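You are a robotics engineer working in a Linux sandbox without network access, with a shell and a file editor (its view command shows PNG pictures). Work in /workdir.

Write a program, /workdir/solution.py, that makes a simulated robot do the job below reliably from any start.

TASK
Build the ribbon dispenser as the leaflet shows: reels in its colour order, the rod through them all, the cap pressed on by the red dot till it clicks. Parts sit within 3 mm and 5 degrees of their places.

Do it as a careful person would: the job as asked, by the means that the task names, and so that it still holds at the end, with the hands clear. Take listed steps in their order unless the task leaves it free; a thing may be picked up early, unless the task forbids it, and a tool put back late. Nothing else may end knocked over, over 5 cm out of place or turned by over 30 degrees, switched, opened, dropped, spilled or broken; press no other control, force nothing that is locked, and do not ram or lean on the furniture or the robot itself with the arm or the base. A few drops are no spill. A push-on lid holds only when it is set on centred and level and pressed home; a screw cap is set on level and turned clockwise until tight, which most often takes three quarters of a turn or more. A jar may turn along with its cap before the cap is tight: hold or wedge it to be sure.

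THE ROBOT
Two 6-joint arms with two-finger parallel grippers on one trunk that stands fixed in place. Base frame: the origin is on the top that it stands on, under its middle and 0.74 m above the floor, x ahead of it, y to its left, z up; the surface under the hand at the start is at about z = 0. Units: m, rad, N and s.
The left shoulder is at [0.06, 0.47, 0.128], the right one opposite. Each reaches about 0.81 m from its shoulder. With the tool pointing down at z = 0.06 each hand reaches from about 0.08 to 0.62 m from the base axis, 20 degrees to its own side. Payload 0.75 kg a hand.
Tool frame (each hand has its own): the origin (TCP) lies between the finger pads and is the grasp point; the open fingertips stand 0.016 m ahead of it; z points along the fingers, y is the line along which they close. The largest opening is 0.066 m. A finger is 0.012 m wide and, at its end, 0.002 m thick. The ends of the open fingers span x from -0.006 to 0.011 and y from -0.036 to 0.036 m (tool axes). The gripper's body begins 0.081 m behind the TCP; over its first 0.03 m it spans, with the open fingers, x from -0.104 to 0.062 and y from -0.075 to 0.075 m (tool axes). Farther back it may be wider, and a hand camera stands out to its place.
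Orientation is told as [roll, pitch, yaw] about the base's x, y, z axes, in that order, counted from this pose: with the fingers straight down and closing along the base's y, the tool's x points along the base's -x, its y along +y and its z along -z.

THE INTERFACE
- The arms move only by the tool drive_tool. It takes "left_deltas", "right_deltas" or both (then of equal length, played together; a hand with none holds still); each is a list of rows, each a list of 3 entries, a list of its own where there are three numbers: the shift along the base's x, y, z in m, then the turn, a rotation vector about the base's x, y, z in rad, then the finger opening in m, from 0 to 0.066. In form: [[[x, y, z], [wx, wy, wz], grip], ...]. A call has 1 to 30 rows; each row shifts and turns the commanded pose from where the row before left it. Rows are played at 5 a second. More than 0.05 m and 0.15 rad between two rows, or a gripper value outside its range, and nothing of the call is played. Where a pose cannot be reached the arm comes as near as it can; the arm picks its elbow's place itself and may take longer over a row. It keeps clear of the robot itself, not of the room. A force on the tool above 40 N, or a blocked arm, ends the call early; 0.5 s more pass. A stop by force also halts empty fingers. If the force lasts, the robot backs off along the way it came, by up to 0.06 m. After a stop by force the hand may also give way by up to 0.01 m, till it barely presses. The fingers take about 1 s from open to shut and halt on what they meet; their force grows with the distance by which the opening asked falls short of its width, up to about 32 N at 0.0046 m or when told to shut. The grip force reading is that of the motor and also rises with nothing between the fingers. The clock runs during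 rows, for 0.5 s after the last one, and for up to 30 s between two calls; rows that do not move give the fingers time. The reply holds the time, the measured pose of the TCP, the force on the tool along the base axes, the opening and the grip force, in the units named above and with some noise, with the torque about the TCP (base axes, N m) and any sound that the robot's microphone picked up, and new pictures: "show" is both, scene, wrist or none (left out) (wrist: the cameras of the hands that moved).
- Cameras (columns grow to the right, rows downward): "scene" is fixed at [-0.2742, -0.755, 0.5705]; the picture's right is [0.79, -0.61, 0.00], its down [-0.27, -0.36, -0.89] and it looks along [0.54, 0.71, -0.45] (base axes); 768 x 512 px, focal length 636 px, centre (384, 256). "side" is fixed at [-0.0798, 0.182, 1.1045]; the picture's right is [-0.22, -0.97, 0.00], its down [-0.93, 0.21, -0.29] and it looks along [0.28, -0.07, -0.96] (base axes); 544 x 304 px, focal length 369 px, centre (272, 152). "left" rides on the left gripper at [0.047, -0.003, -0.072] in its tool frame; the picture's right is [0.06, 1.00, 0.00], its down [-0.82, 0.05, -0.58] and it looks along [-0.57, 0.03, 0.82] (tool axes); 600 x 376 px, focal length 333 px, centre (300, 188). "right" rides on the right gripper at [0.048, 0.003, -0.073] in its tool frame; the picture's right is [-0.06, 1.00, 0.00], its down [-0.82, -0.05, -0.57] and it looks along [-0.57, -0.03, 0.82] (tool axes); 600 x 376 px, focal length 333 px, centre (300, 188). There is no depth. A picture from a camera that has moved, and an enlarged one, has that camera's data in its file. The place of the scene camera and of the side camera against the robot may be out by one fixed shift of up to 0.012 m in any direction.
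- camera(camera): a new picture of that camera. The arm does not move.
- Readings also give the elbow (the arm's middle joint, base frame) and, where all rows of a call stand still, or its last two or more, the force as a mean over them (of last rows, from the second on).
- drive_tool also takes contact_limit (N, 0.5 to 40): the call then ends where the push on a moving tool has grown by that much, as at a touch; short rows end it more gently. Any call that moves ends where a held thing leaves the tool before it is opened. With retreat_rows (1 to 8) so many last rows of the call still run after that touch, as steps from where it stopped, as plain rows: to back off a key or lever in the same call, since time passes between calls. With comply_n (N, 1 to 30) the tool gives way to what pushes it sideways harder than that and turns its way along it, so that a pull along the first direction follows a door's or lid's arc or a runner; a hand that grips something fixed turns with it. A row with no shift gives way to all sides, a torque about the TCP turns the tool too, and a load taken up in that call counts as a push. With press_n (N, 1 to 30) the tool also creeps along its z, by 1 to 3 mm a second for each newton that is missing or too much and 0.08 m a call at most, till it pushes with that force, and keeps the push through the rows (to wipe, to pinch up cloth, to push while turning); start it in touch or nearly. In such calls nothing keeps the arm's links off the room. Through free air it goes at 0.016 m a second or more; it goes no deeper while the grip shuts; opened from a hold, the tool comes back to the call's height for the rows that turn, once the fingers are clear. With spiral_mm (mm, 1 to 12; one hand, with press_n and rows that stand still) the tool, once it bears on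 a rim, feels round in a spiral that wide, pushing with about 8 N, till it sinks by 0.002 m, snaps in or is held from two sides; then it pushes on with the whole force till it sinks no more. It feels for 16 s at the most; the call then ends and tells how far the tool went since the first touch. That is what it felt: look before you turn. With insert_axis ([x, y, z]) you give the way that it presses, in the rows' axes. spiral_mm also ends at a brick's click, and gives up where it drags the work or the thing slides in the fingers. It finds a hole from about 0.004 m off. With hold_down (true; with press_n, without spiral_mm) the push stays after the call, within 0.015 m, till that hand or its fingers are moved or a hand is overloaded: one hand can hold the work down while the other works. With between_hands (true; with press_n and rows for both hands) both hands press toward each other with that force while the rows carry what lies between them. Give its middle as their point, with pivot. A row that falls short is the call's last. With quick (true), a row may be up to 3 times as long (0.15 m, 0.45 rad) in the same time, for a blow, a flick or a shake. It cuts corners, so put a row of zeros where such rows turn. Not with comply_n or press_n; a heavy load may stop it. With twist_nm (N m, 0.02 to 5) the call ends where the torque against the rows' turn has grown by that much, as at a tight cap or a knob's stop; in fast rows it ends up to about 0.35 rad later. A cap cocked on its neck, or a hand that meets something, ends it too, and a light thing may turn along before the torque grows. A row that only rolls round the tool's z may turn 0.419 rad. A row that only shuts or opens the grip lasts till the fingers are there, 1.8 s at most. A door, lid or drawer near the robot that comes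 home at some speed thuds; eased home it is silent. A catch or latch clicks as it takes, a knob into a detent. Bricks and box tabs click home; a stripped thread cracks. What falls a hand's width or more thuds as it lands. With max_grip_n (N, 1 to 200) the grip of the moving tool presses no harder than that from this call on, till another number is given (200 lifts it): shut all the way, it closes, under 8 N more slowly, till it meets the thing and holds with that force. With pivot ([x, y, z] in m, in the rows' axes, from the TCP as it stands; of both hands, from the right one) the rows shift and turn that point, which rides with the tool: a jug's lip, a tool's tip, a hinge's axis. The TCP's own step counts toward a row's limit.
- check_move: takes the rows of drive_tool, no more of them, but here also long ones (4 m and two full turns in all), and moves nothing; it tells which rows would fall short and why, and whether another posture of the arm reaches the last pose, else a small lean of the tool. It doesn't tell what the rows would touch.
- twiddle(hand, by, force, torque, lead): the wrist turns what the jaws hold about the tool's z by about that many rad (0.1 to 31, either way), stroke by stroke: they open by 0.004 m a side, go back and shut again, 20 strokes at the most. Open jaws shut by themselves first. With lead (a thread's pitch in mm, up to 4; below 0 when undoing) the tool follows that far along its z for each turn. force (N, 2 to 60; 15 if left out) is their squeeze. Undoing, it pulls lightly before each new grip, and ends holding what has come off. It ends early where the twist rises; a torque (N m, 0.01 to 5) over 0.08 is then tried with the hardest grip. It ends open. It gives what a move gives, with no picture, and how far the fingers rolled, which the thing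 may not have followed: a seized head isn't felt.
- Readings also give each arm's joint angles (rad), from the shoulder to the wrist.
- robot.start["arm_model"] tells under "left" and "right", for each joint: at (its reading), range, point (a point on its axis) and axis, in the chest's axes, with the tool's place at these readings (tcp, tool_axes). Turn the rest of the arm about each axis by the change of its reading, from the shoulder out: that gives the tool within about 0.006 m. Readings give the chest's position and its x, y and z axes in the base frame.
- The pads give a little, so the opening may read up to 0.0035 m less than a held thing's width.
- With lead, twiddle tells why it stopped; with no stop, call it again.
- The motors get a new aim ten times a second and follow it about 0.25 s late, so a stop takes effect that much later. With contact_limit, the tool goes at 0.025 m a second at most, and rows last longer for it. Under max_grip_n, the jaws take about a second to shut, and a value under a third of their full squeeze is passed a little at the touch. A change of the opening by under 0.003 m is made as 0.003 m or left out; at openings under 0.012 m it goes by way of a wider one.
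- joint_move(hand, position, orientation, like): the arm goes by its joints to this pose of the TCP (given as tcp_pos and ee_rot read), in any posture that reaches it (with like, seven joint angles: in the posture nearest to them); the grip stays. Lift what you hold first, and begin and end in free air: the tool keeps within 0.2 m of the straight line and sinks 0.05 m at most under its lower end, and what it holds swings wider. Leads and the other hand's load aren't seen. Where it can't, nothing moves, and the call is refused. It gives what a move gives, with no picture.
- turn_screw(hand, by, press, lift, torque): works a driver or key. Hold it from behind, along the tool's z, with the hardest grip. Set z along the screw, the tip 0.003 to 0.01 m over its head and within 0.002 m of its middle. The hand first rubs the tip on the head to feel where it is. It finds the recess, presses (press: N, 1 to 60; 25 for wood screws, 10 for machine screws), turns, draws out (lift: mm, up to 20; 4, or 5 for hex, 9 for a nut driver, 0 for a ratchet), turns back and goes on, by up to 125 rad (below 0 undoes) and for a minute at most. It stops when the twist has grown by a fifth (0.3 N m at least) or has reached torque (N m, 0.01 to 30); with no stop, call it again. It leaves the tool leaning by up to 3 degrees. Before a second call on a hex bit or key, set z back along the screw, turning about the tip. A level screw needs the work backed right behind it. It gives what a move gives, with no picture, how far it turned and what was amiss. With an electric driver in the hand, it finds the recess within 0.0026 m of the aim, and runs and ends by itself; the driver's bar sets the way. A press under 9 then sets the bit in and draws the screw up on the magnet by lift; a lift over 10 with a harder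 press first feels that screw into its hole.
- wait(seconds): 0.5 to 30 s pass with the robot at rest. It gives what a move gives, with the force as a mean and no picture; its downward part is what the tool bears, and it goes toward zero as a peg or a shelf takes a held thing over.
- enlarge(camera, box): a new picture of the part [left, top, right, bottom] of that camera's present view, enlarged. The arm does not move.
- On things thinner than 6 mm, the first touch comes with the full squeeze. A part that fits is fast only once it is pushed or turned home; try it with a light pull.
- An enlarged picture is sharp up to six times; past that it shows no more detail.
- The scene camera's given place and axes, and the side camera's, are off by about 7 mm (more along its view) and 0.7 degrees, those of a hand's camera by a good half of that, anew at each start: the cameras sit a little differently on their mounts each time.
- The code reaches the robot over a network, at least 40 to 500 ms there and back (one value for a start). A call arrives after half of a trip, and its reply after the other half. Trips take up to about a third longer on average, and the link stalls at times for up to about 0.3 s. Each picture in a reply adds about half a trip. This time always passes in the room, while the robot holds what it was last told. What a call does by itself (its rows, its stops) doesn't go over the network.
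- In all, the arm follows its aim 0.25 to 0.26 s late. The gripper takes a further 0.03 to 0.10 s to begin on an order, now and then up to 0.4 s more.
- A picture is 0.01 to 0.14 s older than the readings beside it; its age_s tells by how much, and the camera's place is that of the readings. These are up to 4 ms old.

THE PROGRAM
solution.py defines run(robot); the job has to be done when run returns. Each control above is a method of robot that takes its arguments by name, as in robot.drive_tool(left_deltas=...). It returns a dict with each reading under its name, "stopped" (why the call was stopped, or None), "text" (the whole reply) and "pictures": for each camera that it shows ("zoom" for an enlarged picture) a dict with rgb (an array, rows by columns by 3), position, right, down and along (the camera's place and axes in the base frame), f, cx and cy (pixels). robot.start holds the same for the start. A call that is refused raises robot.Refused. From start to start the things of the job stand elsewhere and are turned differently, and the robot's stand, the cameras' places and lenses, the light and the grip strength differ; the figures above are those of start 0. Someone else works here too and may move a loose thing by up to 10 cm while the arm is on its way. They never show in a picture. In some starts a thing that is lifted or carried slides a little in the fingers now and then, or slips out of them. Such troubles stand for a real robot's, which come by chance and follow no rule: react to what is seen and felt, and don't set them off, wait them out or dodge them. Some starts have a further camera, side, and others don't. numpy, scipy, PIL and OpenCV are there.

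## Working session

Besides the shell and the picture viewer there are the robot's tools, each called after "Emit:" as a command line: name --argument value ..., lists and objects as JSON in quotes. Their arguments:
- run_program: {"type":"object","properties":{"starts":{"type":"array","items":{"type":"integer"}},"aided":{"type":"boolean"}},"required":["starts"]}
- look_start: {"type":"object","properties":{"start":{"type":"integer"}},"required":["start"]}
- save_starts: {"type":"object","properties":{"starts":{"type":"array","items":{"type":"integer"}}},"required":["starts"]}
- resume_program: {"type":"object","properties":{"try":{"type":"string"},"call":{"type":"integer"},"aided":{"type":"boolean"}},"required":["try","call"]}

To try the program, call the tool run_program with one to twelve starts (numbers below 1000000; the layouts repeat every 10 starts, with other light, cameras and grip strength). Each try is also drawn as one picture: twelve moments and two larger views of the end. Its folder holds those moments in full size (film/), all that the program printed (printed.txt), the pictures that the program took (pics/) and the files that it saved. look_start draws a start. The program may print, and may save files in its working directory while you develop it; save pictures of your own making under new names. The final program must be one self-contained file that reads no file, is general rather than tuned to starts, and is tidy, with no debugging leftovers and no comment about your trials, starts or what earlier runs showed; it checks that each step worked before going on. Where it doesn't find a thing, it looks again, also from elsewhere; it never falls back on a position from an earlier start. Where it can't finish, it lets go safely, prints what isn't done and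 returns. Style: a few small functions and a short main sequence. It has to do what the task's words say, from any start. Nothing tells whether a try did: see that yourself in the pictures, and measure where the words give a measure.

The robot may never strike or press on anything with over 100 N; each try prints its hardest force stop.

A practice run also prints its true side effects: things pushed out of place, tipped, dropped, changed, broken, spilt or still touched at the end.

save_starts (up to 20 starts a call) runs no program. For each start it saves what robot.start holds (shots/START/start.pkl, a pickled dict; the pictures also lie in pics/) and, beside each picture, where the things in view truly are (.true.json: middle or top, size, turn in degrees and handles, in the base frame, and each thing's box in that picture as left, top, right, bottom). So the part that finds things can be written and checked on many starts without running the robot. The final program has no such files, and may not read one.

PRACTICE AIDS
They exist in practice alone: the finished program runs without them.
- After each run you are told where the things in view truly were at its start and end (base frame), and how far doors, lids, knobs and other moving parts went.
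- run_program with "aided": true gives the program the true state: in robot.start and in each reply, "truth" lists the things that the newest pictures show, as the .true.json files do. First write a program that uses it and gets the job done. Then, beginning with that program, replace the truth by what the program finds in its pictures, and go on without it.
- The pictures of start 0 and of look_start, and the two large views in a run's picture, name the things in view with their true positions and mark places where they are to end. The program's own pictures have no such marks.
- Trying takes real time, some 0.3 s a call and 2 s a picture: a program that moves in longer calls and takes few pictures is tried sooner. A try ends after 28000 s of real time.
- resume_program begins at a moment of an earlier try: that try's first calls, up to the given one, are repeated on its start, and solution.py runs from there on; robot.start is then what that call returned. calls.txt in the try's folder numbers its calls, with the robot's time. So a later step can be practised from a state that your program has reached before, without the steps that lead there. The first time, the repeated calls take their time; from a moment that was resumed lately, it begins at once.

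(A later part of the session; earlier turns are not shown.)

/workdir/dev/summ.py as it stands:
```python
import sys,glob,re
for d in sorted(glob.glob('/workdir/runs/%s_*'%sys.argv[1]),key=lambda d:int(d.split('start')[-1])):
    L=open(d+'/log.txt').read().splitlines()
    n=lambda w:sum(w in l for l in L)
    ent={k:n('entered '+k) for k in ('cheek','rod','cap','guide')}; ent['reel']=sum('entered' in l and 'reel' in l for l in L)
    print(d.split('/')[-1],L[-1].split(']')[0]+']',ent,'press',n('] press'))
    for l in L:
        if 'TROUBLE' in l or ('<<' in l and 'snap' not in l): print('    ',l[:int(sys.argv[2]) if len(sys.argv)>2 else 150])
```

Emit:
run_program --starts '[30,31,32,33,35,37,38,39,46]' --aided true

```text
start 30: the program ran to its end; ended at 844 s after 450 calls; force stops 0; side effects: none; picture: runs/021_start30/film.png
truly, at the start (base frame, m): dispenser base middle [0.202, 0.037, 0.018], turned -94.0 degrees; dispenser cheek middle [0.211, -0.124, 0.043], turned -104.0 degrees; dispenser cheek middle [0.196, -0.182, 0.043], turned -104.0 degrees; red satin reel middle [0.249, 0.284, 0.038], turned -61.0 degrees; yellow satin reel middle [0.19, 0.389, 0.038], turned -61.0 degrees; green satin reel middle [0.278, 0.232, 0.038], turned -61.0 degrees; blue satin reel middle [0.219, 0.336, 0.038], turned -61.0 degrees; guide bar middle [0.171, -0.279, 0.024], turned -104.0 degrees; reel rod middle [0.029, 0.167, 0.024], turned 10.0 degrees; red rod cap middle [-0.001, -0.175, 0.02], turned 123.0 degrees; reel cradle middle [0.234, 0.31, 0.008], turned -61.0 degrees; orange overlock cone middle [0.53, 0.505, 0.051], turned -90.0 degrees; teal overlock cone middle [0.55, 0.58, 0.051], turned -90.0 degrees; leaflet middle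 [0.47, 0.051, 0.133], turned -88.0 degrees; parts board middle [0.188, -0.216, 0.009], turned -104.0 degrees; rod rest middle [0.03, 0.163, 0.012], turned -80.0 degrees
truly, at the end (base frame, m): dispenser base middle [0.201, 0.029, 0.018], turned -94.0 degrees; dispenser cheek middle [0.205, -0.052, 0.042], turned -94.0 degrees; dispenser cheek middle [0.216, 0.107, 0.042], turned -94.0 degrees; red satin reel middle [0.215, 0.087, 0.048], turned -94.0 degrees; yellow satin reel middle [0.212, 0.046, 0.048], turned -94.0 degrees; green satin reel middle [0.209, 0.008, 0.048], turned -94.0 degrees; blue satin reel middle [0.206, -0.032, 0.048], turned -94.0 degrees; guide bar middle [0.161, 0.031, 0.027], turned -94.0 degrees; reel rod middle [0.211, 0.035, 0.048], turned -4.0 degrees; red rod cap middle [0.204, -0.07, 0.048], turned -4.0 degrees; reel cradle middle [0.232, 0.309, 0.008], turned -61.0 degrees; parts board middle [0.188, -0.216, 0.009], turned -104.0 degrees; orange overlock cone middle [0.53, 0.505, 0.051], turned -90.0 degrees; teal overlock cone middle [0.55, 0.58, 0.051], turned -90.0 degrees; rod rest middle [0.029, 0.163, 0.012], turned -80.0 degrees
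Done.

start 31: the program crashed; ended at 723 s after 410 calls; force stops 1, the hardest at 40 N; side effects: none; picture: runs/021_start31/film.png
truly, at the start (base frame, m): dispenser base middle [0.183, -0.087, 0.018], turned -89.0 degrees; dispenser cheek middle [0.308, -0.195, 0.043], turned -88.0 degrees; dispenser cheek middle [0.31, -0.255, 0.043], turned -88.0 degrees; red satin reel middle [0.168, 0.205, 0.038], turned -99.0 degrees; yellow satin reel middle [0.186, 0.323, 0.038], turned -99.0 degrees; green satin reel middle [0.159, 0.146, 0.038], turned -99.0 degrees; blue satin reel middle [0.177, 0.264, 0.038], turned -99.0 degrees; guide bar middle [0.313, -0.355, 0.024], turned -88.0 degrees; reel rod middle [0.022, 0.214, 0.024], turned 8.0 degrees; red rod cap middle [0.024, -0.224, 0.02], turned 115.0 degrees; leaflet middle [0.417, 0.077, 0.133], turned -93.0 degrees; parts board middle [0.311, -0.29, 0.009], turned -88.0 degrees; reel cradle middle [0.173, 0.235, 0.008], turned -99.0 degrees; rod rest middle [0.024, 0.21, 0.012], turned -82.0 degrees; orange overlock cone middle [0.53, 0.405, 0.051], turned -90.0 degrees; cap rest middle [0.024, -0.224, 0.006], turned -65.0 degrees
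truly, at the end (base frame, m): dispenser base middle [0.185, -0.093, 0.018], turned -89.0 degrees; dispenser cheek middle [0.197, -0.172, 0.042], turned -89.0 degrees; dispenser cheek middle [0.193, -0.013, 0.042], turned -89.0 degrees; red satin reel middle [0.194, -0.034, 0.048], turned -89.0 degrees; yellow satin reel middle [0.195, -0.074, 0.048], turned -89.0 degrees; green satin reel middle [0.195, -0.113, 0.048], turned -89.0 degrees; blue satin reel middle [0.196, -0.153, 0.048], turned -89.0 degrees; guide bar middle [0.313, -0.355, 0.024], turned -88.0 degrees; reel rod middle [0.195, -0.083, 0.048], turned 1.0 degrees; red rod cap middle [0.199, -0.208, 0.014], turned 93.0 degrees; parts board middle [0.311, -0.29, 0.009], turned -88.0 degrees; cap rest middle [0.024, -0.224, 0.006], turned -65.0 degrees; reel cradle middle [0.17, 0.235, 0.008], turned -99.0 degrees; leaflet middle [0.417, 0.077, 0.133], turned -93.0 degrees; orange overlock cone middle [0.53, 0.405, 0.051], turned -90.0 degrees; teal overlock cone middle [0.55, 0.48, 0.051], turned -90.0 degrees
Trouble with the cap: a move was cut short: stopped in row 2 (left hand): the force on the tool passed its limit at 40 N (the readings are from after the stop); the commanded pose is now the measured one
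Trouble with the cap: the cap is not in its place
Traceback (most recent call last):
  File "solution.py", line 1283, in run
    try: _run(_Spy(robot))
         ~~~~^^^^^^^^^^^^^
  File "solution.py", line 1234, in run
    while steps and persist(bench, *steps[0]):
                    ~~~~~~~^^^^^^^^^^^^^^^^^^
  File "solution.py", line 1202, in persist
    step(bench, arm, part)
    ~~~~^^^^^^^^^^^^^^^^^^
  File "solution.py", line 1138, in release_rod
    check_seat(bench, arm, cap)
    ~~~~~~~~~~^^^^^^^^^^^^^^^^^
  File "solution.py", line 1034, in check_seat
    guesses = [*around(bench.base @ part.seat, zs=(5, 10)), bench.base @ released]
                                                            ~~~~~~~~~~~^~~~~~~~~~
ValueError: matmul: Input operand 1 does not have enough dimensions (has 0, gufunc core with signature (n?,k),(k,m?)->(n?,m?) requires 1)

start 32: the program ran to its end; ended at 791 s after 512 calls; force stops 0; side effects: none; picture: runs/021_start32/film.png
truly, at the start (base frame, m): dispenser base middle [0.149, -0.046, 0.018], turned -107.0 degrees; dispenser cheek middle [0.223, -0.265, 0.043], turned -88.0 degrees; dispenser cheek middle [0.225, -0.325, 0.043], turned -88.0 degrees; red satin reel middle [0.32, 0.104, 0.038], turned -77.0 degrees; yellow satin reel middle [0.292, 0.221, 0.038], turned -77.0 degrees; green satin reel middle [0.333, 0.046, 0.038], turned -77.0 degrees; blue satin reel middle [0.306, 0.163, 0.038], turned -77.0 degrees; guide bar middle [0.228, -0.425, 0.024], turned -88.0 degrees; reel rod middle [0.11, 0.257, 0.024], turned -25.0 degrees; red rod cap middle [-0.008, -0.265, 0.02], turned 120.0 degrees; leaflet middle [0.491, -0.124, 0.133], turned -92.0 degrees; reel cradle middle [0.313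, 0.133, 0.008], turned -77.0 degrees; orange overlock cone middle [0.53, 0.405, 0.051], turned -90.0 degrees; parts board middle [0.226, -0.36, 0.009], turned -88.0 degrees; rod rest middle [0.109, 0.253, 0.012], turned -115.0 degrees; teal overlock cone middle [0.55, 0.48, 0.051], turned -90.0 degrees
truly, at the end (base frame, m): dispenser base middle [0.15, -0.045, 0.018], turned -107.0 degrees; dispenser cheek middle [0.136, -0.124, 0.042], turned -107.0 degrees; dispenser cheek middle [0.183, 0.029, 0.042], turned -107.0 degrees; red satin reel middle [0.176, 0.008, 0.048], turned -107.0 degrees; yellow satin reel middle [0.165, -0.029, 0.048], turned -107.0 degrees; green satin reel middle [0.153, -0.068, 0.048], turned -107.0 degrees; blue satin reel middle [0.141, -0.106, 0.048], turned -107.0 degrees; guide bar middle [0.228, -0.425, 0.024], turned -88.0 degrees; reel rod middle [0.161, -0.042, 0.048], turned 163.0 degrees; red rod cap middle [0.13, -0.143, 0.048], turned 163.0 degrees; parts board middle [0.226, -0.36, 0.009], turned -88.0 degrees; rod rest middle [0.109, 0.253, 0.012], turned -115.0 degrees; teal overlock cone middle [0.55, 0.48, 0.051], turned -90.0 degrees; reel cradle middle [0.313, 0.134, 0.008], turned -77.0 degrees; cap rest middle [-0.009, -0.265, 0.006], turned -60.0 degrees; leaflet middle [0.491, -0.124, 0.133], turned -92.0 degrees
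Trouble with the guide bar: the guide bar is out of reach
Trouble with the guide bar: the guide bar is out of reach
Trouble with the guide bar: the guide bar is out of reach
Trouble with the guide bar: the guide bar is out of reach
Trouble with the guide bar: the guide bar is out of reach
Not done: guide bar

start 33: the program ran to its end; ended at 930 s after 524 calls; force stops 1, the hardest at 40 N; side effects: none; picture: runs/021_start33/film.png
truly, at the start (base frame, m): dispenser base middle [0.176, -0.06, 0.018], turned -63.0 degrees; dispenser cheek middle [0.262, -0.234, 0.043], turned -106.0 degrees; dispenser cheek middle [0.245, -0.292, 0.043], turned -106.0 degrees; red satin reel middle [0.162, 0.17, 0.038], turned -104.0 degrees; yellow satin reel middle [0.191, 0.287, 0.038], turned -104.0 degrees; green satin reel middle [0.147, 0.112, 0.038], turned -104.0 degrees; blue satin reel middle [0.176, 0.228, 0.038], turned -104.0 degrees; guide bar middle [0.217, -0.388, 0.024], turned -106.0 degrees; reel rod middle [0.003, 0.222, 0.024], turned -32.0 degrees; red rod cap middle [0.1, -0.238, 0.02], turned 82.0 degrees; leaflet middle [0.427, -0.042, 0.133], turned -92.0 degrees; reel cradle middle [0.169, 0.199, 0.008], turned -104.0 degrees; cap rest middle [0.1, -0.238, 0.006], turned -98.0 degrees; parts board middle [0.236, -0.325, 0.009], turned -106.0 degrees; rod rest middle [0.002, 0.218, 0.012], turned -122.0 degrees; orange overlock cone middle [0.53, 0.405, 0.051], turned -90.0 degrees
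truly, at the end (base frame, m): dispenser base middle [0.185, -0.072, 0.018], turned -62.0 degrees; dispenser cheek middle [0.156, 0.003, 0.042], turned -62.0 degrees; dispenser cheek middle [0.23, -0.138, 0.042], turned -62.0 degrees; red satin reel middle [0.166, -0.016, 0.048], turned -62.0 degrees; yellow satin reel middle [0.185, -0.051, 0.048], turned -62.0 degrees; green satin reel middle [0.203, -0.086, 0.048], turned -62.0 degrees; blue satin reel middle [0.222, -0.122, 0.048], turned -62.0 degrees; guide bar middle [0.15, -0.091, 0.027], turned -62.0 degrees; reel rod middle [0.191, -0.063, 0.048], turned 28.0 degrees; red rod cap middle [0.24, -0.156, 0.048], turned 28.0 degrees; parts board middle [0.235, -0.325, 0.009], turned -106.0 degrees; orange overlock cone middle [0.53, 0.405, 0.051], turned -90.0 degrees; reel cradle middle [0.167, 0.2, 0.008], turned -104.0 degrees; cap rest middle [0.097, -0.238, 0.006], turned -97.0 degrees; teal overlock cone middle [0.55, 0.48, 0.051], turned -90.0 degrees; rod rest middle [0.001, 0.218, 0.012], turned -122.0 degrees
Trouble with the cap: a move was cut short: stopped in row 2 (left hand): the force on the tool passed its limit at 40 N (the readings are from after the stop); the commanded pose is now the measured one
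Done.

start 35: the program ran to its end; ended at 842 s after 474 calls; force stops 0; side effects: none; picture: runs/021_start35/film.png
truly, at the start (base frame, m): dispenser base middle [0.202, -0.045, 0.018], turned -58.0 degrees; dispenser cheek middle [0.326, -0.224, 0.043], turned -118.0 degrees; dispenser cheek middle [0.298, -0.277, 0.043], turned -118.0 degrees; red satin reel middle [0.223, 0.182, 0.038], turned -76.0 degrees; yellow satin reel middle [0.193, 0.298, 0.038], turned -76.0 degrees; green satin reel middle [0.238, 0.124, 0.038], turned -76.0 degrees; blue satin reel middle [0.208, 0.24, 0.038], turned -76.0 degrees; guide bar middle [0.251, -0.365, 0.024], turned -118.0 degrees; reel rod middle [0.024, 0.224, 0.024], turned -23.0 degrees; red rod cap middle [0.016, -0.286, 0.02], turned 94.0 degrees; leaflet middle [0.463, 0.063, 0.133], turned -95.0 degrees; reel cradle middle [0.215, 0.211, 0.008], turned -76.0 degrees; parts board middle [0.282, -0.307, 0.009], turned -118.0 degrees; orange overlock cone middle [0.53, 0.405, 0.051], turned -90.0 degrees; teal overlock cone middle [0.55, 0.48, 0.051], turned -90.0 degrees; rod rest middle [0.023, 0.22, 0.012], turned -113.0 degrees
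truly, at the end (base frame, m): dispenser base middle [0.209, -0.058, 0.018], turned -56.0 degrees; dispenser cheek middle [0.262, -0.118, 0.042], turned -56.0 degrees; dispenser cheek middle [0.172, 0.014, 0.042], turned -56.0 degrees; red satin reel middle [0.184, -0.004, 0.048], turned -56.0 degrees; yellow satin reel middle [0.207, -0.037, 0.048], turned -56.0 degrees; green satin reel middle [0.229, -0.07, 0.048], turned -56.0 degrees; blue satin reel middle [0.251, -0.103, 0.048], turned -56.0 degrees; guide bar middle [0.177, -0.079, 0.027], turned -56.0 degrees; reel rod middle [0.214, -0.048, 0.048], turned 34.0 degrees; red rod cap middle [0.273, -0.134, 0.048], turned 34.0 degrees; parts board middle [0.282, -0.307, 0.009], turned -118.0 degrees; reel cradle middle [0.213, 0.211, 0.008], turned -76.0 degrees; orange overlock cone middle [0.53, 0.405, 0.051], turned -90.0 degrees; teal overlock cone middle [0.55, 0.48, 0.051], turned -90.0 degrees; cap rest middle [0.016, -0.286, 0.006], turned -86.0 degrees; rod rest middle [0.023, 0.22, 0.012], turned -113.0 degrees
Trouble with the rod: the rod is stuck
Trouble with the rod: the rod is stuck
Done.

start 37: the program ran to its end; ended at 865 s after 516 calls; force stops 0; side effects: none; picture: runs/021_start37/film.png
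truly, at the start (base frame, m): dispenser base middle [0.204, -0.039, 0.018], turned -83.0 degrees; dispenser cheek middle [0.232, -0.254, 0.043], turned -81.0 degrees; dispenser cheek middle [0.242, -0.313, 0.043], turned -81.0 degrees; red satin reel middle [0.233, 0.2, 0.038], turned -88.0 degrees; yellow satin reel middle [0.228, 0.32, 0.038], turned -88.0 degrees; green satin reel middle [0.235, 0.14, 0.038], turned -88.0 degrees; blue satin reel middle [0.23, 0.26, 0.038], turned -88.0 degrees; guide bar middle [0.258, -0.412, 0.024], turned -81.0 degrees; reel rod middle [0.085, 0.222, 0.024], turned -1.0 degrees; red rod cap middle [0.144, -0.329, 0.02], turned 101.0 degrees; leaflet middle [0.447, 0.036, 0.133], turned -97.0 degrees; reel cradle middle [0.231, 0.23, 0.008], turned -88.0 degrees; rod rest middle [0.086, 0.218, 0.012], turned -91.0 degrees; parts board middle [0.247, -0.348, 0.009], turned -81.0 degrees; cap rest middle [0.144, -0.329, 0.006], turned -79.0 degrees; orange overlock cone middle [0.53, 0.405, 0.051], turned -90.0 degrees
truly, at the end (base frame, m): dispenser base middle [0.204, -0.043, 0.018], turned -83.0 degrees; dispenser cheek middle [0.224, -0.121, 0.042], turned -83.0 degrees; dispenser cheek middle [0.204, 0.037, 0.042], turned -83.0 degrees; red satin reel middle [0.207, 0.017, 0.048], turned -83.0 degrees; yellow satin reel middle [0.212, -0.024, 0.048], turned -83.0 degrees; green satin reel middle [0.217, -0.063, 0.048], turned -83.0 degrees; blue satin reel middle [0.221, -0.103, 0.048], turned -83.0 degrees; guide bar middle [0.165, -0.048, 0.027], turned -83.0 degrees; reel rod middle [0.213, -0.036, 0.048], turned 7.0 degrees; red rod cap middle [0.226, -0.14, 0.048], turned -173.0 degrees; parts board middle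 [0.247, -0.348, 0.009], turned -81.0 degrees; cap rest middle [0.143, -0.329, 0.006], turned -79.0 degrees; reel cradle middle [0.229, 0.23, 0.008], turned -88.0 degrees; orange overlock cone middle [0.53, 0.405, 0.051], turned -90.0 degrees; rod rest middle [0.085, 0.218, 0.012], turned -91.0 degrees
Trouble with the cap: the base is not where it was
Done.

start 38: the program ran to its end; ended at 779 s after 418 calls; force stops 1, the hardest at 40 N; side effects: none; picture: runs/021_start38/film.png
truly, at the start (base frame, m): dispenser base middle [0.143, 0.023, 0.018], turned -75.0 degrees; dispenser cheek middle [0.201, -0.144, 0.043], turned -95.0 degrees; dispenser cheek middle [0.195, -0.204, 0.043], turned -95.0 degrees; red satin reel middle [0.23, 0.293, 0.038], turned -90.0 degrees; yellow satin reel middle [0.231, 0.413, 0.038], turned -90.0 degrees; green satin reel middle [0.23, 0.233, 0.038], turned -90.0 degrees; blue satin reel middle [0.231, 0.353, 0.038], turned -90.0 degrees; guide bar middle [0.187, -0.304, 0.024], turned -95.0 degrees; reel rod middle [0.008, 0.249, 0.024], turned -28.0 degrees; red rod cap middle [0.035, -0.22, 0.02], turned 71.0 degrees; orange overlock cone middle [0.53, 0.505, 0.051], turned -90.0 degrees; teal overlock cone middle [0.55, 0.58, 0.051], turned -90.0 degrees; reel cradle middle [0.23, 0.323, 0.008], turned -90.0 degrees; parts board middle [0.192, -0.239, 0.009], turned -95.0 degrees
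truly, at the end (base frame, m): dispenser base middle [0.143, 0.021, 0.018], turned -76.0 degrees; dispenser cheek middle [0.173, -0.054, 0.042], turned -76.0 degrees; dispenser cheek middle [0.133, 0.101, 0.042], turned -76.0 degrees; red satin reel middle [0.138, 0.08, 0.048], turned -76.0 degrees; yellow satin reel middle [0.148, 0.041, 0.048], turned -76.0 degrees; green satin reel middle [0.158, 0.002, 0.048], turned -76.0 degrees; blue satin reel middle [0.168, -0.036, 0.048], turned -76.0 degrees; guide bar middle [0.105, 0.011, 0.027], turned -75.0 degrees; reel rod middle [0.152, 0.029, 0.048], turned 14.0 degrees; red rod cap middle [0.178, -0.072, 0.048], turned -166.0 degrees; reel cradle middle [0.23, 0.323, 0.008], turned -90.0 degrees; parts board middle [0.192, -0.239, 0.009], turned -95.0 degrees; orange overlock cone middle [0.53, 0.505, 0.051], turned -90.0 degrees; rod rest middle [0.006, 0.245, 0.012], turned -117.0 degrees; cap rest middle [0.034, -0.22, 0.006], turned -109.0 degrees; teal overlock cone middle [0.55, 0.58, 0.051], turned -90.0 degrees
Trouble with the cap: a move was cut short: stopped in row 2 (left hand): the force on the tool passed its limit at 40 N (the readings are from after the stop); the commanded pose is now the measured one
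Done.

start 39: the program ran to its end; ended at 762 s after 452 calls; force stops 0; side effects: none; picture: runs/021_start39/film.png
truly, at the start (base frame, m): dispenser base middle [0.206, 0.063, 0.018], turned -101.0 degrees; dispenser cheek middle [0.268, -0.128, 0.043], turned -123.0 degrees; dispenser cheek middle [0.236, -0.178, 0.043], turned -123.0 degrees; red satin reel middle [0.236, 0.311, 0.038], turned -104.0 degrees; yellow satin reel middle [0.265, 0.427, 0.038], turned -104.0 degrees; green satin reel middle [0.222, 0.252, 0.038], turned -104.0 degrees; blue satin reel middle [0.25, 0.369, 0.038], turned -104.0 degrees; guide bar middle [0.182, -0.262, 0.024], turned -123.0 degrees; reel rod middle [0.058, 0.201, 0.024], turned 23.0 degrees; red rod cap middle [0.062, -0.232, 0.02], turned 58.0 degrees; reel cradle middle [0.243, 0.34, 0.008], turned -104.0 degrees; orange overlock cone middle [0.53, 0.505, 0.051], turned -90.0 degrees; leaflet middle [0.452, 0.094, 0.133], turned -88.0 degrees; teal overlock cone middle [0.55, 0.58, 0.051], turned -90.0 degrees; parts board middle [0.217, -0.208, 0.009], turned -123.0 degrees; rod rest middle [0.061, 0.197, 0.012], turned -67.0 degrees
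truly, at the end (base frame, m): dispenser base middle [0.204, 0.054, 0.018], turned -102.0 degrees; dispenser cheek middle [0.196, -0.027, 0.042], turned -103.0 degrees; dispenser cheek middle [0.231, 0.129, 0.042], turned -102.0 degrees; red satin reel middle [0.226, 0.109, 0.048], turned -102.0 degrees; yellow satin reel middle [0.218, 0.073, 0.048], turned -102.0 degrees; green satin reel middle [0.209, 0.031, 0.048], turned -103.0 degrees; blue satin reel middle [0.2, -0.009, 0.048], turned -102.0 degrees; guide bar middle [0.165, 0.063, 0.027], turned -102.0 degrees; reel rod middle [0.215, 0.057, 0.048], turned -13.0 degrees; red rod cap middle [0.192, -0.046, 0.048], turned 167.0 degrees; reel cradle middle [0.243, 0.34, 0.008], turned -104.0 degrees; parts board middle [0.217, -0.207, 0.009], turned -123.0 degrees; orange overlock cone middle [0.53, 0.505, 0.051], turned -90.0 degrees; cap rest middle [0.063, -0.233, 0.006], turned -123.0 degrees; teal overlock cone middle [0.55, 0.58, 0.051], turned -90.0 degrees; rod rest middle [0.061, 0.197, 0.012], turned -67.0 degrees
Done.

start 46: the program ran to its end; ended at 853 s after 507 calls; force stops 0; side effects: none; picture: runs/021_start46/film.png
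truly, at the start (base frame, m): dispenser base middle [0.181, 0.062, 0.018], turned -87.0 degrees; dispenser cheek middle [0.186, -0.1, 0.043], turned -91.0 degrees; dispenser cheek middle [0.184, -0.16, 0.043], turned -91.0 degrees; red satin reel middle [0.188, 0.317, 0.038], turned -101.0 degrees; yellow satin reel middle [0.211, 0.435, 0.038], turned -101.0 degrees; green satin reel middle [0.177, 0.258, 0.038], turned -101.0 degrees; blue satin reel middle [0.2, 0.376, 0.038], turned -101.0 degrees; guide bar middle [0.183, -0.26, 0.024], turned -91.0 degrees; reel rod middle [0.01, 0.242, 0.024], turned 7.0 degrees; red rod cap middle [0.098, -0.172, 0.02], turned 127.0 degrees; orange overlock cone middle [0.53, 0.505, 0.051], turned -90.0 degrees; teal overlock cone middle [0.55, 0.58, 0.051], turned -90.0 degrees; reel cradle middle [0.194, 0.347, 0.008], turned -101.0 degrees; parts board middle [0.184, -0.195, 0.009], turned -91.0 degrees
truly, at the end (base frame, m): dispenser base middle [0.183, 0.034, 0.018], turned -89.0 degrees; dispenser cheek middle [0.195, -0.046, 0.042], turned -89.0 degrees; dispenser cheek middle [0.192, 0.114, 0.042], turned -89.0 degrees; red satin reel middle [0.192, 0.092, 0.048], turned -89.0 degrees; yellow satin reel middle [0.193, 0.053, 0.048], turned -89.0 degrees; green satin reel middle [0.194, 0.014, 0.048], turned -89.0 degrees; blue satin reel middle [0.195, -0.028, 0.048], turned -89.0 degrees; guide bar middle [0.144, 0.034, 0.027], turned -89.0 degrees; reel rod middle [0.194, 0.04, 0.048], turned 1.0 degrees; red rod cap middle [0.196, -0.065, 0.048], turned -179.0 degrees; reel cradle middle [0.192, 0.347, 0.008], turned -101.0 degrees; orange overlock cone middle [0.53, 0.505, 0.051], turned -90.0 degrees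; parts board middle [0.184, -0.195, 0.009], turned -91.0 degrees; teal overlock cone middle [0.55, 0.58, 0.051], turned -90.0 degrees; cap rest middle [0.098, -0.172, 0.006], turned -53.0 degrees; rod rest middle [0.01, 0.237, 0.012], turned -83.0 degrees
Trouble with the rod: the rod is stuck
Trouble with the rod: the rod is stuck
Trouble with the rod: the rod is not where it was left
Done.
```

```bash
cd /workdir/dev; python3 summ.py 021 130; for s in 31 33 38; do echo == $s; grep -B14 -A12 "TROUBLE cap a move" ../runs/021_start$s/log.txt | grep -v "learn\|whole" | cut -c1-200; done
```

```text
021_start30 [c445 t825 p88] {'cheek': 6, 'rod': 2, 'cap': 1, 'guide': 1, 'reel': 4} press 22
021_start31 [c410 t723 p58] {'cheek': 2, 'rod': 2, 'cap': 1, 'guide': 0, 'reel': 5} press 20
     [c385 t677 p56] TROUBLE cap a move was cut short: stopped in row 2 (left hand): the force on the tool passed its limit at 40 N (th
     [c389 t684 p56]   << drive_tool {'heard': 'pop'}
     [c399 t700 p57] TROUBLE cap the cap is not in its place
021_start32 [c508 t774 p77] {'cheek': 2, 'rod': 2, 'cap': 1, 'guide': 0, 'reel': 4} press 9
     [c428 t733 p68] TROUBLE guide bar the guide bar is out of reach
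     [c448 t746 p70] TROUBLE guide bar the guide bar is out of reach
     [c468 t755 p73] TROUBLE guide bar the guide bar is out of reach
     [c488 t765 p75] TROUBLE guide bar the guide bar is out of reach
     [c508 t774 p77] TROUBLE guide bar the guide bar is out of reach
021_start33 [c518 t911 p77] {'cheek': 2, 'rod': 2, 'cap': 2, 'guide': 1, 'reel': 4} press 23
     [c409 t725 p57]   << drive_tool {'stopped': 'stopped in row 2 (left hand): the force on the tool passed its limit at 40 N (the rea
     [c409 t725 p57] TROUBLE cap a move was cut short: stopped in row 2 (left hand): the force on the tool passed its limit at 40 N (th
021_start35 [c468 t823 p101] {'cheek': 2, 'rod': 2, 'cap': 2, 'guide': 1, 'reel': 4} press 12
     [c298 t518 p58] TROUBLE rod the rod is stuck
     [c311 t552 p68] TROUBLE rod the rod is stuck
021_start37 [c509 t845 p128] {'cheek': 2, 'rod': 2, 'cap': 1, 'guide': 1, 'reel': 4} press 9
     [c360 t599 p76] TROUBLE cap the base is not where it was
021_start38 [c412 t749 p176] {'cheek': 2, 'rod': 2, 'cap': 1, 'guide': 1, 'reel': 5} press 8
     [c348 t585 p95] TROUBLE cap a move was cut short: stopped in row 2 (left hand): the force on the tool passed its limit at 40 N (th
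021_start39 [c447 t746 p82] {'cheek': 2, 'rod': 2, 'cap': 1, 'guide': 2, 'reel': 4} press 9
021_start46 [c502 t835 p123] {'cheek': 2, 'rod': 2, 'cap': 1, 'guide': 1, 'reel': 4} press 9
     [c359 t551 p63] TROUBLE rod the rod is stuck
     [c374 t589 p80] TROUBLE rod the rod is stuck
     [c381 t606 p91] TROUBLE rod the rod is not where it was left
== 31
[c372 t662 p56] press [ 1.4   1.13 -1.6  -0.14  0.74 -0.48] [ 3.11  0.71 -0.84 -0.52  0.5   0.26] [-28.82  -6.02   7.95] [19.63 -3.77  6.51]
[c373 t663 p56] press [ 3.84  1.36 -2.93 -0.07  0.29 -0.23] [ 2.84  0.74 -1.05 -0.51  0.44  0.14] [-20.15  -2.47   6.17] [23.21 -5.23  6.5 ]
[c374 t664 p56] press [ 3.76  0.77 -3.7  -0.24  0.22 -0.41] [ 2.36  0.78 -0.95 -0.35  0.4   0.6 ] [-22.98  -4.11   4.16] [23.2  -5.34  8.4 ]
[c375 t666 p56] press [ 4.86  0.99 -4.71 -0.35  0.33 -0.28] [ 1.23  0.71 -1.07 -0.31  0.52  0.58] [-27.98  -4.31   0.66] [25.72 -4.28  8.01]
[c376 t667 p56] press [ 4.62  1.16 -4.68 -0.35  0.74 -0.16] [-0.5   1.47 -0.7   0.07  0.97  0.83] [-29.37  -3.68  -0.74] [18.87 -1.36  7.31]
[c377 t668 p56] press [ 5.72  0.67 -3.94 -0.4   0.56 -0.36] [-0.73  1.33 -1.2  -0.09  1.01  0.6 ] [-25.66  -2.96   2.16] [24.51 -5.26  6.91]
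[c378 t669 p56] press [ 6.03  0.66 -3.72 -0.4   0.45 -0.36] [-1.17  1.04 -1.4  -0.27  0.86  0.28] [-28.97  -3.89  -0.54] [26.3  -5.58  5.21]
[c379 t670 p56] press [ 6.32  0.83 -3.44 -0.52  0.67 -0.4 ] [-1.68  0.79 -1.55  0.02  0.5  -0.05] [-33.76  -3.3   -0.94] [28.31 -5.11  2.81]
[c380 t672 p56] press [ 6.42  1.07 -3.34 -0.57  0.67 -0.25] [-2.65  0.73 -1.66  0.03  0.44  0.  ] [-30.98  -4.26   0.45] [28.29 -6.21  2.41]
[c381 t673 p56] press [ 7.12  1.56 -3.04 -0.24  0.57 -0.41] [-4.85  0.27 -1.72 -0.25  0.62  0.85] [-29.64  -2.08   1.16] [26.77 -7.87  0.4 ]
[c382 t674 p56] press [ 7.32  1.87 -3.04 -0.07  0.57 -0.45] [-5.11  0.42 -1.7  -0.5   0.48  0.66] [-36.48  -4.06  -1.45] [30.39 -6.53  0.01]
[c383 t675 p56] press [ 7.81  2.18 -2.96 -0.06  0.64 -0.1 ] [-5.2   0.63 -1.4  -0.5   0.48  0.66] [-31.82  -0.65   1.27] [28.99 -6.41  1.51]
[c384 t676 p56] press [ 8.1   0.95 -2.63 -0.22  0.46 -0.11] [-6.36  1.08 -1.23 -0.4   0.72  0.33] [-31.46  -2.95  -0.14] [29.43 -4.23  3.81]
[c385 t677 p56]   << drive_tool {'stopped': 'stopped in row 2 (left hand): the force on the tool passed its limit at 40 N (the readings are from after the stop); the commanded pose is now the measured
[c385 t677 p56] TROUBLE cap a move was cut short: stopped in row 2 (left hand): the force on the tool passed its limit at 40 N (the readings are from after the stop); the commanded pose is now the mea
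[c389 t684 p56]   << drive_tool {'heard': 'pop'}
[c396 t696 p57] #143 sight right [ 4.6  3.9  0.2  0.1  0.  -0.3] ['BASE 0.98/241 [ 0.2  0.1  0.6  0.2  0.1 -0.1]', 'CHEEK 0.96/42', 'CHEEK 0.88/100', 'REEL 1.00/116', 'REEL 1.00/132', 'REEL 1.00/152',
[c396 t696 p57] #144 measure cap [ 2.7 -0.6 -1.6  0.  -1.4 -0.2] ['CAP 0.27/81 [ 2.7 -0.6 -1.6  0.  -1.4 -0.2]']
[c396 t696 p57] placed cap False [0. 0. 0. 0. 0. 0.]
[c399 t700 p57] #145 sight right [ 0.   0.3 -0.1 -0.  -0.  -0.1] ['BASE 0.97/251 [ 0.1  0.1  0.5  0.2  0.1 -0.1]', 'CHEEK 0.98/42', 'CHEEK 0.90/114', 'REEL 0.99/119', 'REEL 0.98/137', 'REEL 1.00/160',
[c399 t700 p57] #146 measure cap [-0.6 -0.1 11.9  0.   0.   0.2] ['CAP 0.25/76 [-0.6 -0.1  1.9  0.   0.   0.2]']
[c399 t700 p57] placed cap False [ 0.  0.  0. -0. -0. -0.]
== 33
[c397 t710 p57]    truth red rod cap est-true [ 2.7  -4.77  0.37] yaw -147.0 tilt 90 est pitch 0.08
[c397 t710 p57] entered cap [ 7.16 -1.58 -0.32  0.08 -0.09  0.07] in hand [  0.44   0.    12.49 177.26   0.54 -30.98]
[c398 t712 p57] press [ 0.73 -0.48 -0.87 -0.82 -0.16 -0.04] [ 6.97 -1.74 -0.02 -0.03 -0.08 -0.12] [-6.57  0.71 -1.5 ] [ 2.91 -2.25 -3.59]
[c399 t713 p57] press [ 0.88 -0.42 -0.75 -0.93 -0.16 -0.07] [ 6.22 -1.39  0.2  -0.08  0.04  0.01] [-6.98  0.36 -0.1 ] [ 3.53 -5.02 -2.58]
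[c400 t714 p57] press [ 1.81 -0.78  0.76 -0.82  0.35  0.11] [ 5.16 -1.51  0.91  0.02  0.04 -0.02] [-13.1    3.08  -1.01] [ 4.61 -6.   -1.88]
[c401 t716 p57] press [ 2.1  -1.33 -0.05 -1.03  0.47  0.16] [ 4.3  -1.59  0.79  0.22 -0.26  0.19] [-11.63   1.8    2.49] [ 5.86 -3.49 -0.09]
[c402 t717 p57] press [ 2.11 -1.49 -0.47 -1.19  0.59  0.39] [ 4.47 -0.82  0.58  0.44 -0.33  0.34] [-14.49   1.23   4.79] [ 7.87 -7.06  1.93]
[c403 t718 p57] press [ 2.57 -1.64 -1.18 -0.99  0.48  0.46] [ 4.65 -0.46  0.68  0.44 -0.33  0.23] [-13.77  -0.24   7.5 ] [ 9.57 -3.66  1.31]
[c404 t719 p57] press [ 2.66 -1.46 -1.49 -0.94  0.48  0.48] [ 4.6  -0.62 -0.41  0.09 -0.37 -0.23] [-20.44   2.1    9.39] [12.3  -6.48  1.33]
[c405 t720 p57] press [ 2.74 -1.51 -1.59 -0.94  0.48  0.48] [ 4.65 -0.13 -0.39  0.34 -0.16  0.26] [-25.04   2.95  10.09] [11.31 -2.63  3.81]
[c406 t721 p57] press [ 2.85 -1.54 -1.69 -1.04  0.54  0.44] [ 4.8  -0.09 -0.6   0.34 -0.21  0.15] [-24.37   1.62  12.29] [14.71 -3.21  2.61]
[c407 t722 p57] press [ 3.03 -1.66 -1.66 -1.04  0.47  0.33] [ 4.88  0.26 -0.59  0.11 -0.2  -0.35] [-27.37   1.67  13.59] [14.71 -2.31  4.71]
[c408 t724 p57] press [ 3.12 -1.7  -1.66 -1.04  0.47  0.33] [ 4.98  0.21 -0.8   0.1  -0.26 -0.46] [-33.32   2.74  13.69] [17.44 -3.35  2.91]
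[c409 t725 p57]   << drive_tool {'stopped': 'stopped in row 2 (left hand): the force on the tool passed its limit at 40 N (the readings are from after the stop); the commanded pose is now the measured
[c409 t725 p57] TROUBLE cap a move was cut short: stopped in row 2 (left hand): the force on the tool passed its limit at 40 N (the readings are from after the stop); the commanded pose is now the mea
[c422 t750 p57] hold (4, 0, 12.5) 20 0 margin 10
[c424 t752 p57] #139 pick cap [-1.5 -2.8  0.1 -0.1 -0.1  0.6] z 16.7 ['CAP 0.95/80 [-1.5 -2.8  0.1 -0.1 -0.1  0.6]']
[c425 t752 p58] hold (4, 0, 12.5) 20 0 margin 10
[c431 t764 p58] grip 21.1 [-0.37 -0.24 -0.26  0.13 -0.16  0.29]
[c436 t774 p58] #140 sight right [ 0.8 -1.4  1.4 -1.3 -0.3  0.8] ['BASE 0.68/8 [-1.4 -0.7  0.  -0.6  0.3 -0. ]', 'CHEEK 0.98/35', 'CHEEK 0.79/71', 'REEL 0.97/96', 'REEL 0.98/116', 'REEL 0.98/132', 'RE
[c436 t774 p58] #141 measure cap [ 0.5  0.  -0.7  0.  -4.5 -0.2] ['CAP 0.90/85 [ 0.5  0.  -0.7  0.  -4.5 -0.2]']
[c436 t774 p58]    truth reel rod est-true [ 1.07 -0.71 -1.67] yaw 36.0 tilt 91 est pitch -0.49
[c436 t774 p58]    truth red rod cap est-true [ 1.13 -3.92  1.07] yaw 3.0 tilt 85 est pitch 4.29
[c440 t780 p66] #142 sight right [ 4.7  1.7 -1.9  1.1  0.1  0.2] ['BASE 0.92/126 [ 0.4 -0.1  0.4  0.2 -0.1  0.2]', 'CHEEK 0.95/22', 'CHEEK 0.99/51', 'REEL 0.94/96', 'REEL 1.00/120', 'REEL 0.99/131', '
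== 38
[c339 t574 p95] #144 measure cap [ 0.  -0.   0.1 -0.1  0.2  0.2] ['CAP 0.88/80 [ 0.  -0.   0.1 -0.1  0.2  0.2]']
[c339 t574 p95]    truth reel rod est-true [ 3.12 -1.58 -0.81] yaw 15.0 tilt 90 est pitch 0.2
[c339 t574 p95]    truth red rod cap est-true [ 2.87 -2.73 -0.33] yaw -162.0 tilt 90 est pitch -0.24
[c339 t574 p95] entered cap [ 8.15  0.27 -0.53  0.06  0.18  0.33] in hand [ -1.08  -0.02  13.68 177.22   0.09 -29.91]
[c340 t576 p95] press [-0.62 -0.07 -0.79 -0.02 -0.26 -0.02] [ 7.54  0.45 -0.32 -0.01  0.29 -0.28] [-4.    0.46 -0.9 ] [ 7.36 -4.04 -0.21]
[c341 t578 p95] press [-0.39 -0.   -0.59 -0.03 -0.26  0.09] [5.86 1.15 1.6  0.15 0.36 0.3 ] [-9.07  0.34  0.99] [ 9.2  -7.05 -1.13]
[c342 t579 p95] press [ 0.71 -0.12 -0.65 -0.02 -0.37 -0.02] [5.28 0.46 1.4  0.1  0.35 0.32] [-9.99 -0.46 -1.11] [ 6.68 -4.3   0.88]
[c343 t580 p95] press [ 1.51 -0.23 -0.76 -0.02 -0.37 -0.08] [ 4.56  0.46 -0.3   0.1   0.29  0.32] [-15.48  -0.19   3.98] [ 7.87 -4.9   1.88]
[c344 t581 p95] press [ 2.21 -0.38 -1.06  0.09 -0.37 -0.27] [ 3.65 -0.08 -0.82  0.27  0.08  0.37] [-19.97  -0.05   8.28] [10.35 -5.29  1.98]
[c345 t582 p95] press [ 2.39 -0.5  -1.25  0.09 -0.14 -0.15] [ 3.66  0.26 -0.94  0.39 -0.09  0.22] [-25.26  -0.22   9.67] [12.97 -5.1   1.29]
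[c346 t583 p95] press [ 2.29 -0.44 -1.26 -0.01 -0.14 -0.19] [ 3.49  0.52 -0.83  0.03 -0.34  0.47] [-24.99  -0.8   10.47] [13.78 -6.85  2.58]
[c347 t584 p95] press [ 2.37 -0.54 -1.47  0.    0.15 -0.18] [ 3.44  0.74 -0.93  0.03 -0.34  0.47] [-33.27   0.26  13.97] [16.93 -6.99  2.38]
[c348 t585 p95]   << drive_tool {'stopped': 'stopped in row 2 (left hand): the force on the tool passed its limit at 40 N (the readings are from after the stop); the commanded pose is now the measured
[c348 t585 p95] TROUBLE cap a move was cut short: stopped in row 2 (left hand): the force on the tool passed its limit at 40 N (the readings are from after the stop); the commanded pose is now the mea
[c358 t601 p95] #145 sight right [ 1.  -0.5 -0.5 -0.   0.  -0.1] ['BASE 0.95/237 [ 0.4  0.2  0.8  0.3 -0.1 -0.1]', 'CHEEK 0.92/40', 'CHEEK 0.94/98', 'REEL 0.99/115', 'REEL 0.99/129', 'REEL 1.00/149', 
[c358 t601 p95] #146 measure cap [ 0.2  0.6 -0.3 -0.1  0.3  0.1] ['CAP 0.92/78 [ 0.2  0.6 -0.3 -0.1  0.3  0.1]']
[c358 t601 p95] placed cap True [ 0.2   0.56 -0.26 -0.12  0.29  0.14]
[c365 t618 p96] helper left 45 [-71.75 158.1  170.8 ]
[c369 t626 p99] #147 rest ['BOARD 0.90/253 [ 0.1  0.   0.3 -0.1 -0.   0. ]']
[c369 t626 p99] #148 guide bar ['BAR 0.94/126 [-0.1 -1.4 -0.1 -2.8 -0.   0.2]']
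[c370 t626 p99] hold (0, 0, 13.5) 5 0 margin 10
[c375 t638 p100] #149 pick guide bar [-1.7  2.2 -1.6  0.2  0.6 -0.1] z 23.4 ['BAR 0.87/122 [-1.7  2.2 -1.6  0.2  0.6 -0.1]']
[c376 t638 p100] hold (0, 0, 13.5) 5 0 margin 10
[c380 t646 p100] grip 16.8 [-0.35  0.31 -0.35 -0.16 -0.14 -0.24]
```

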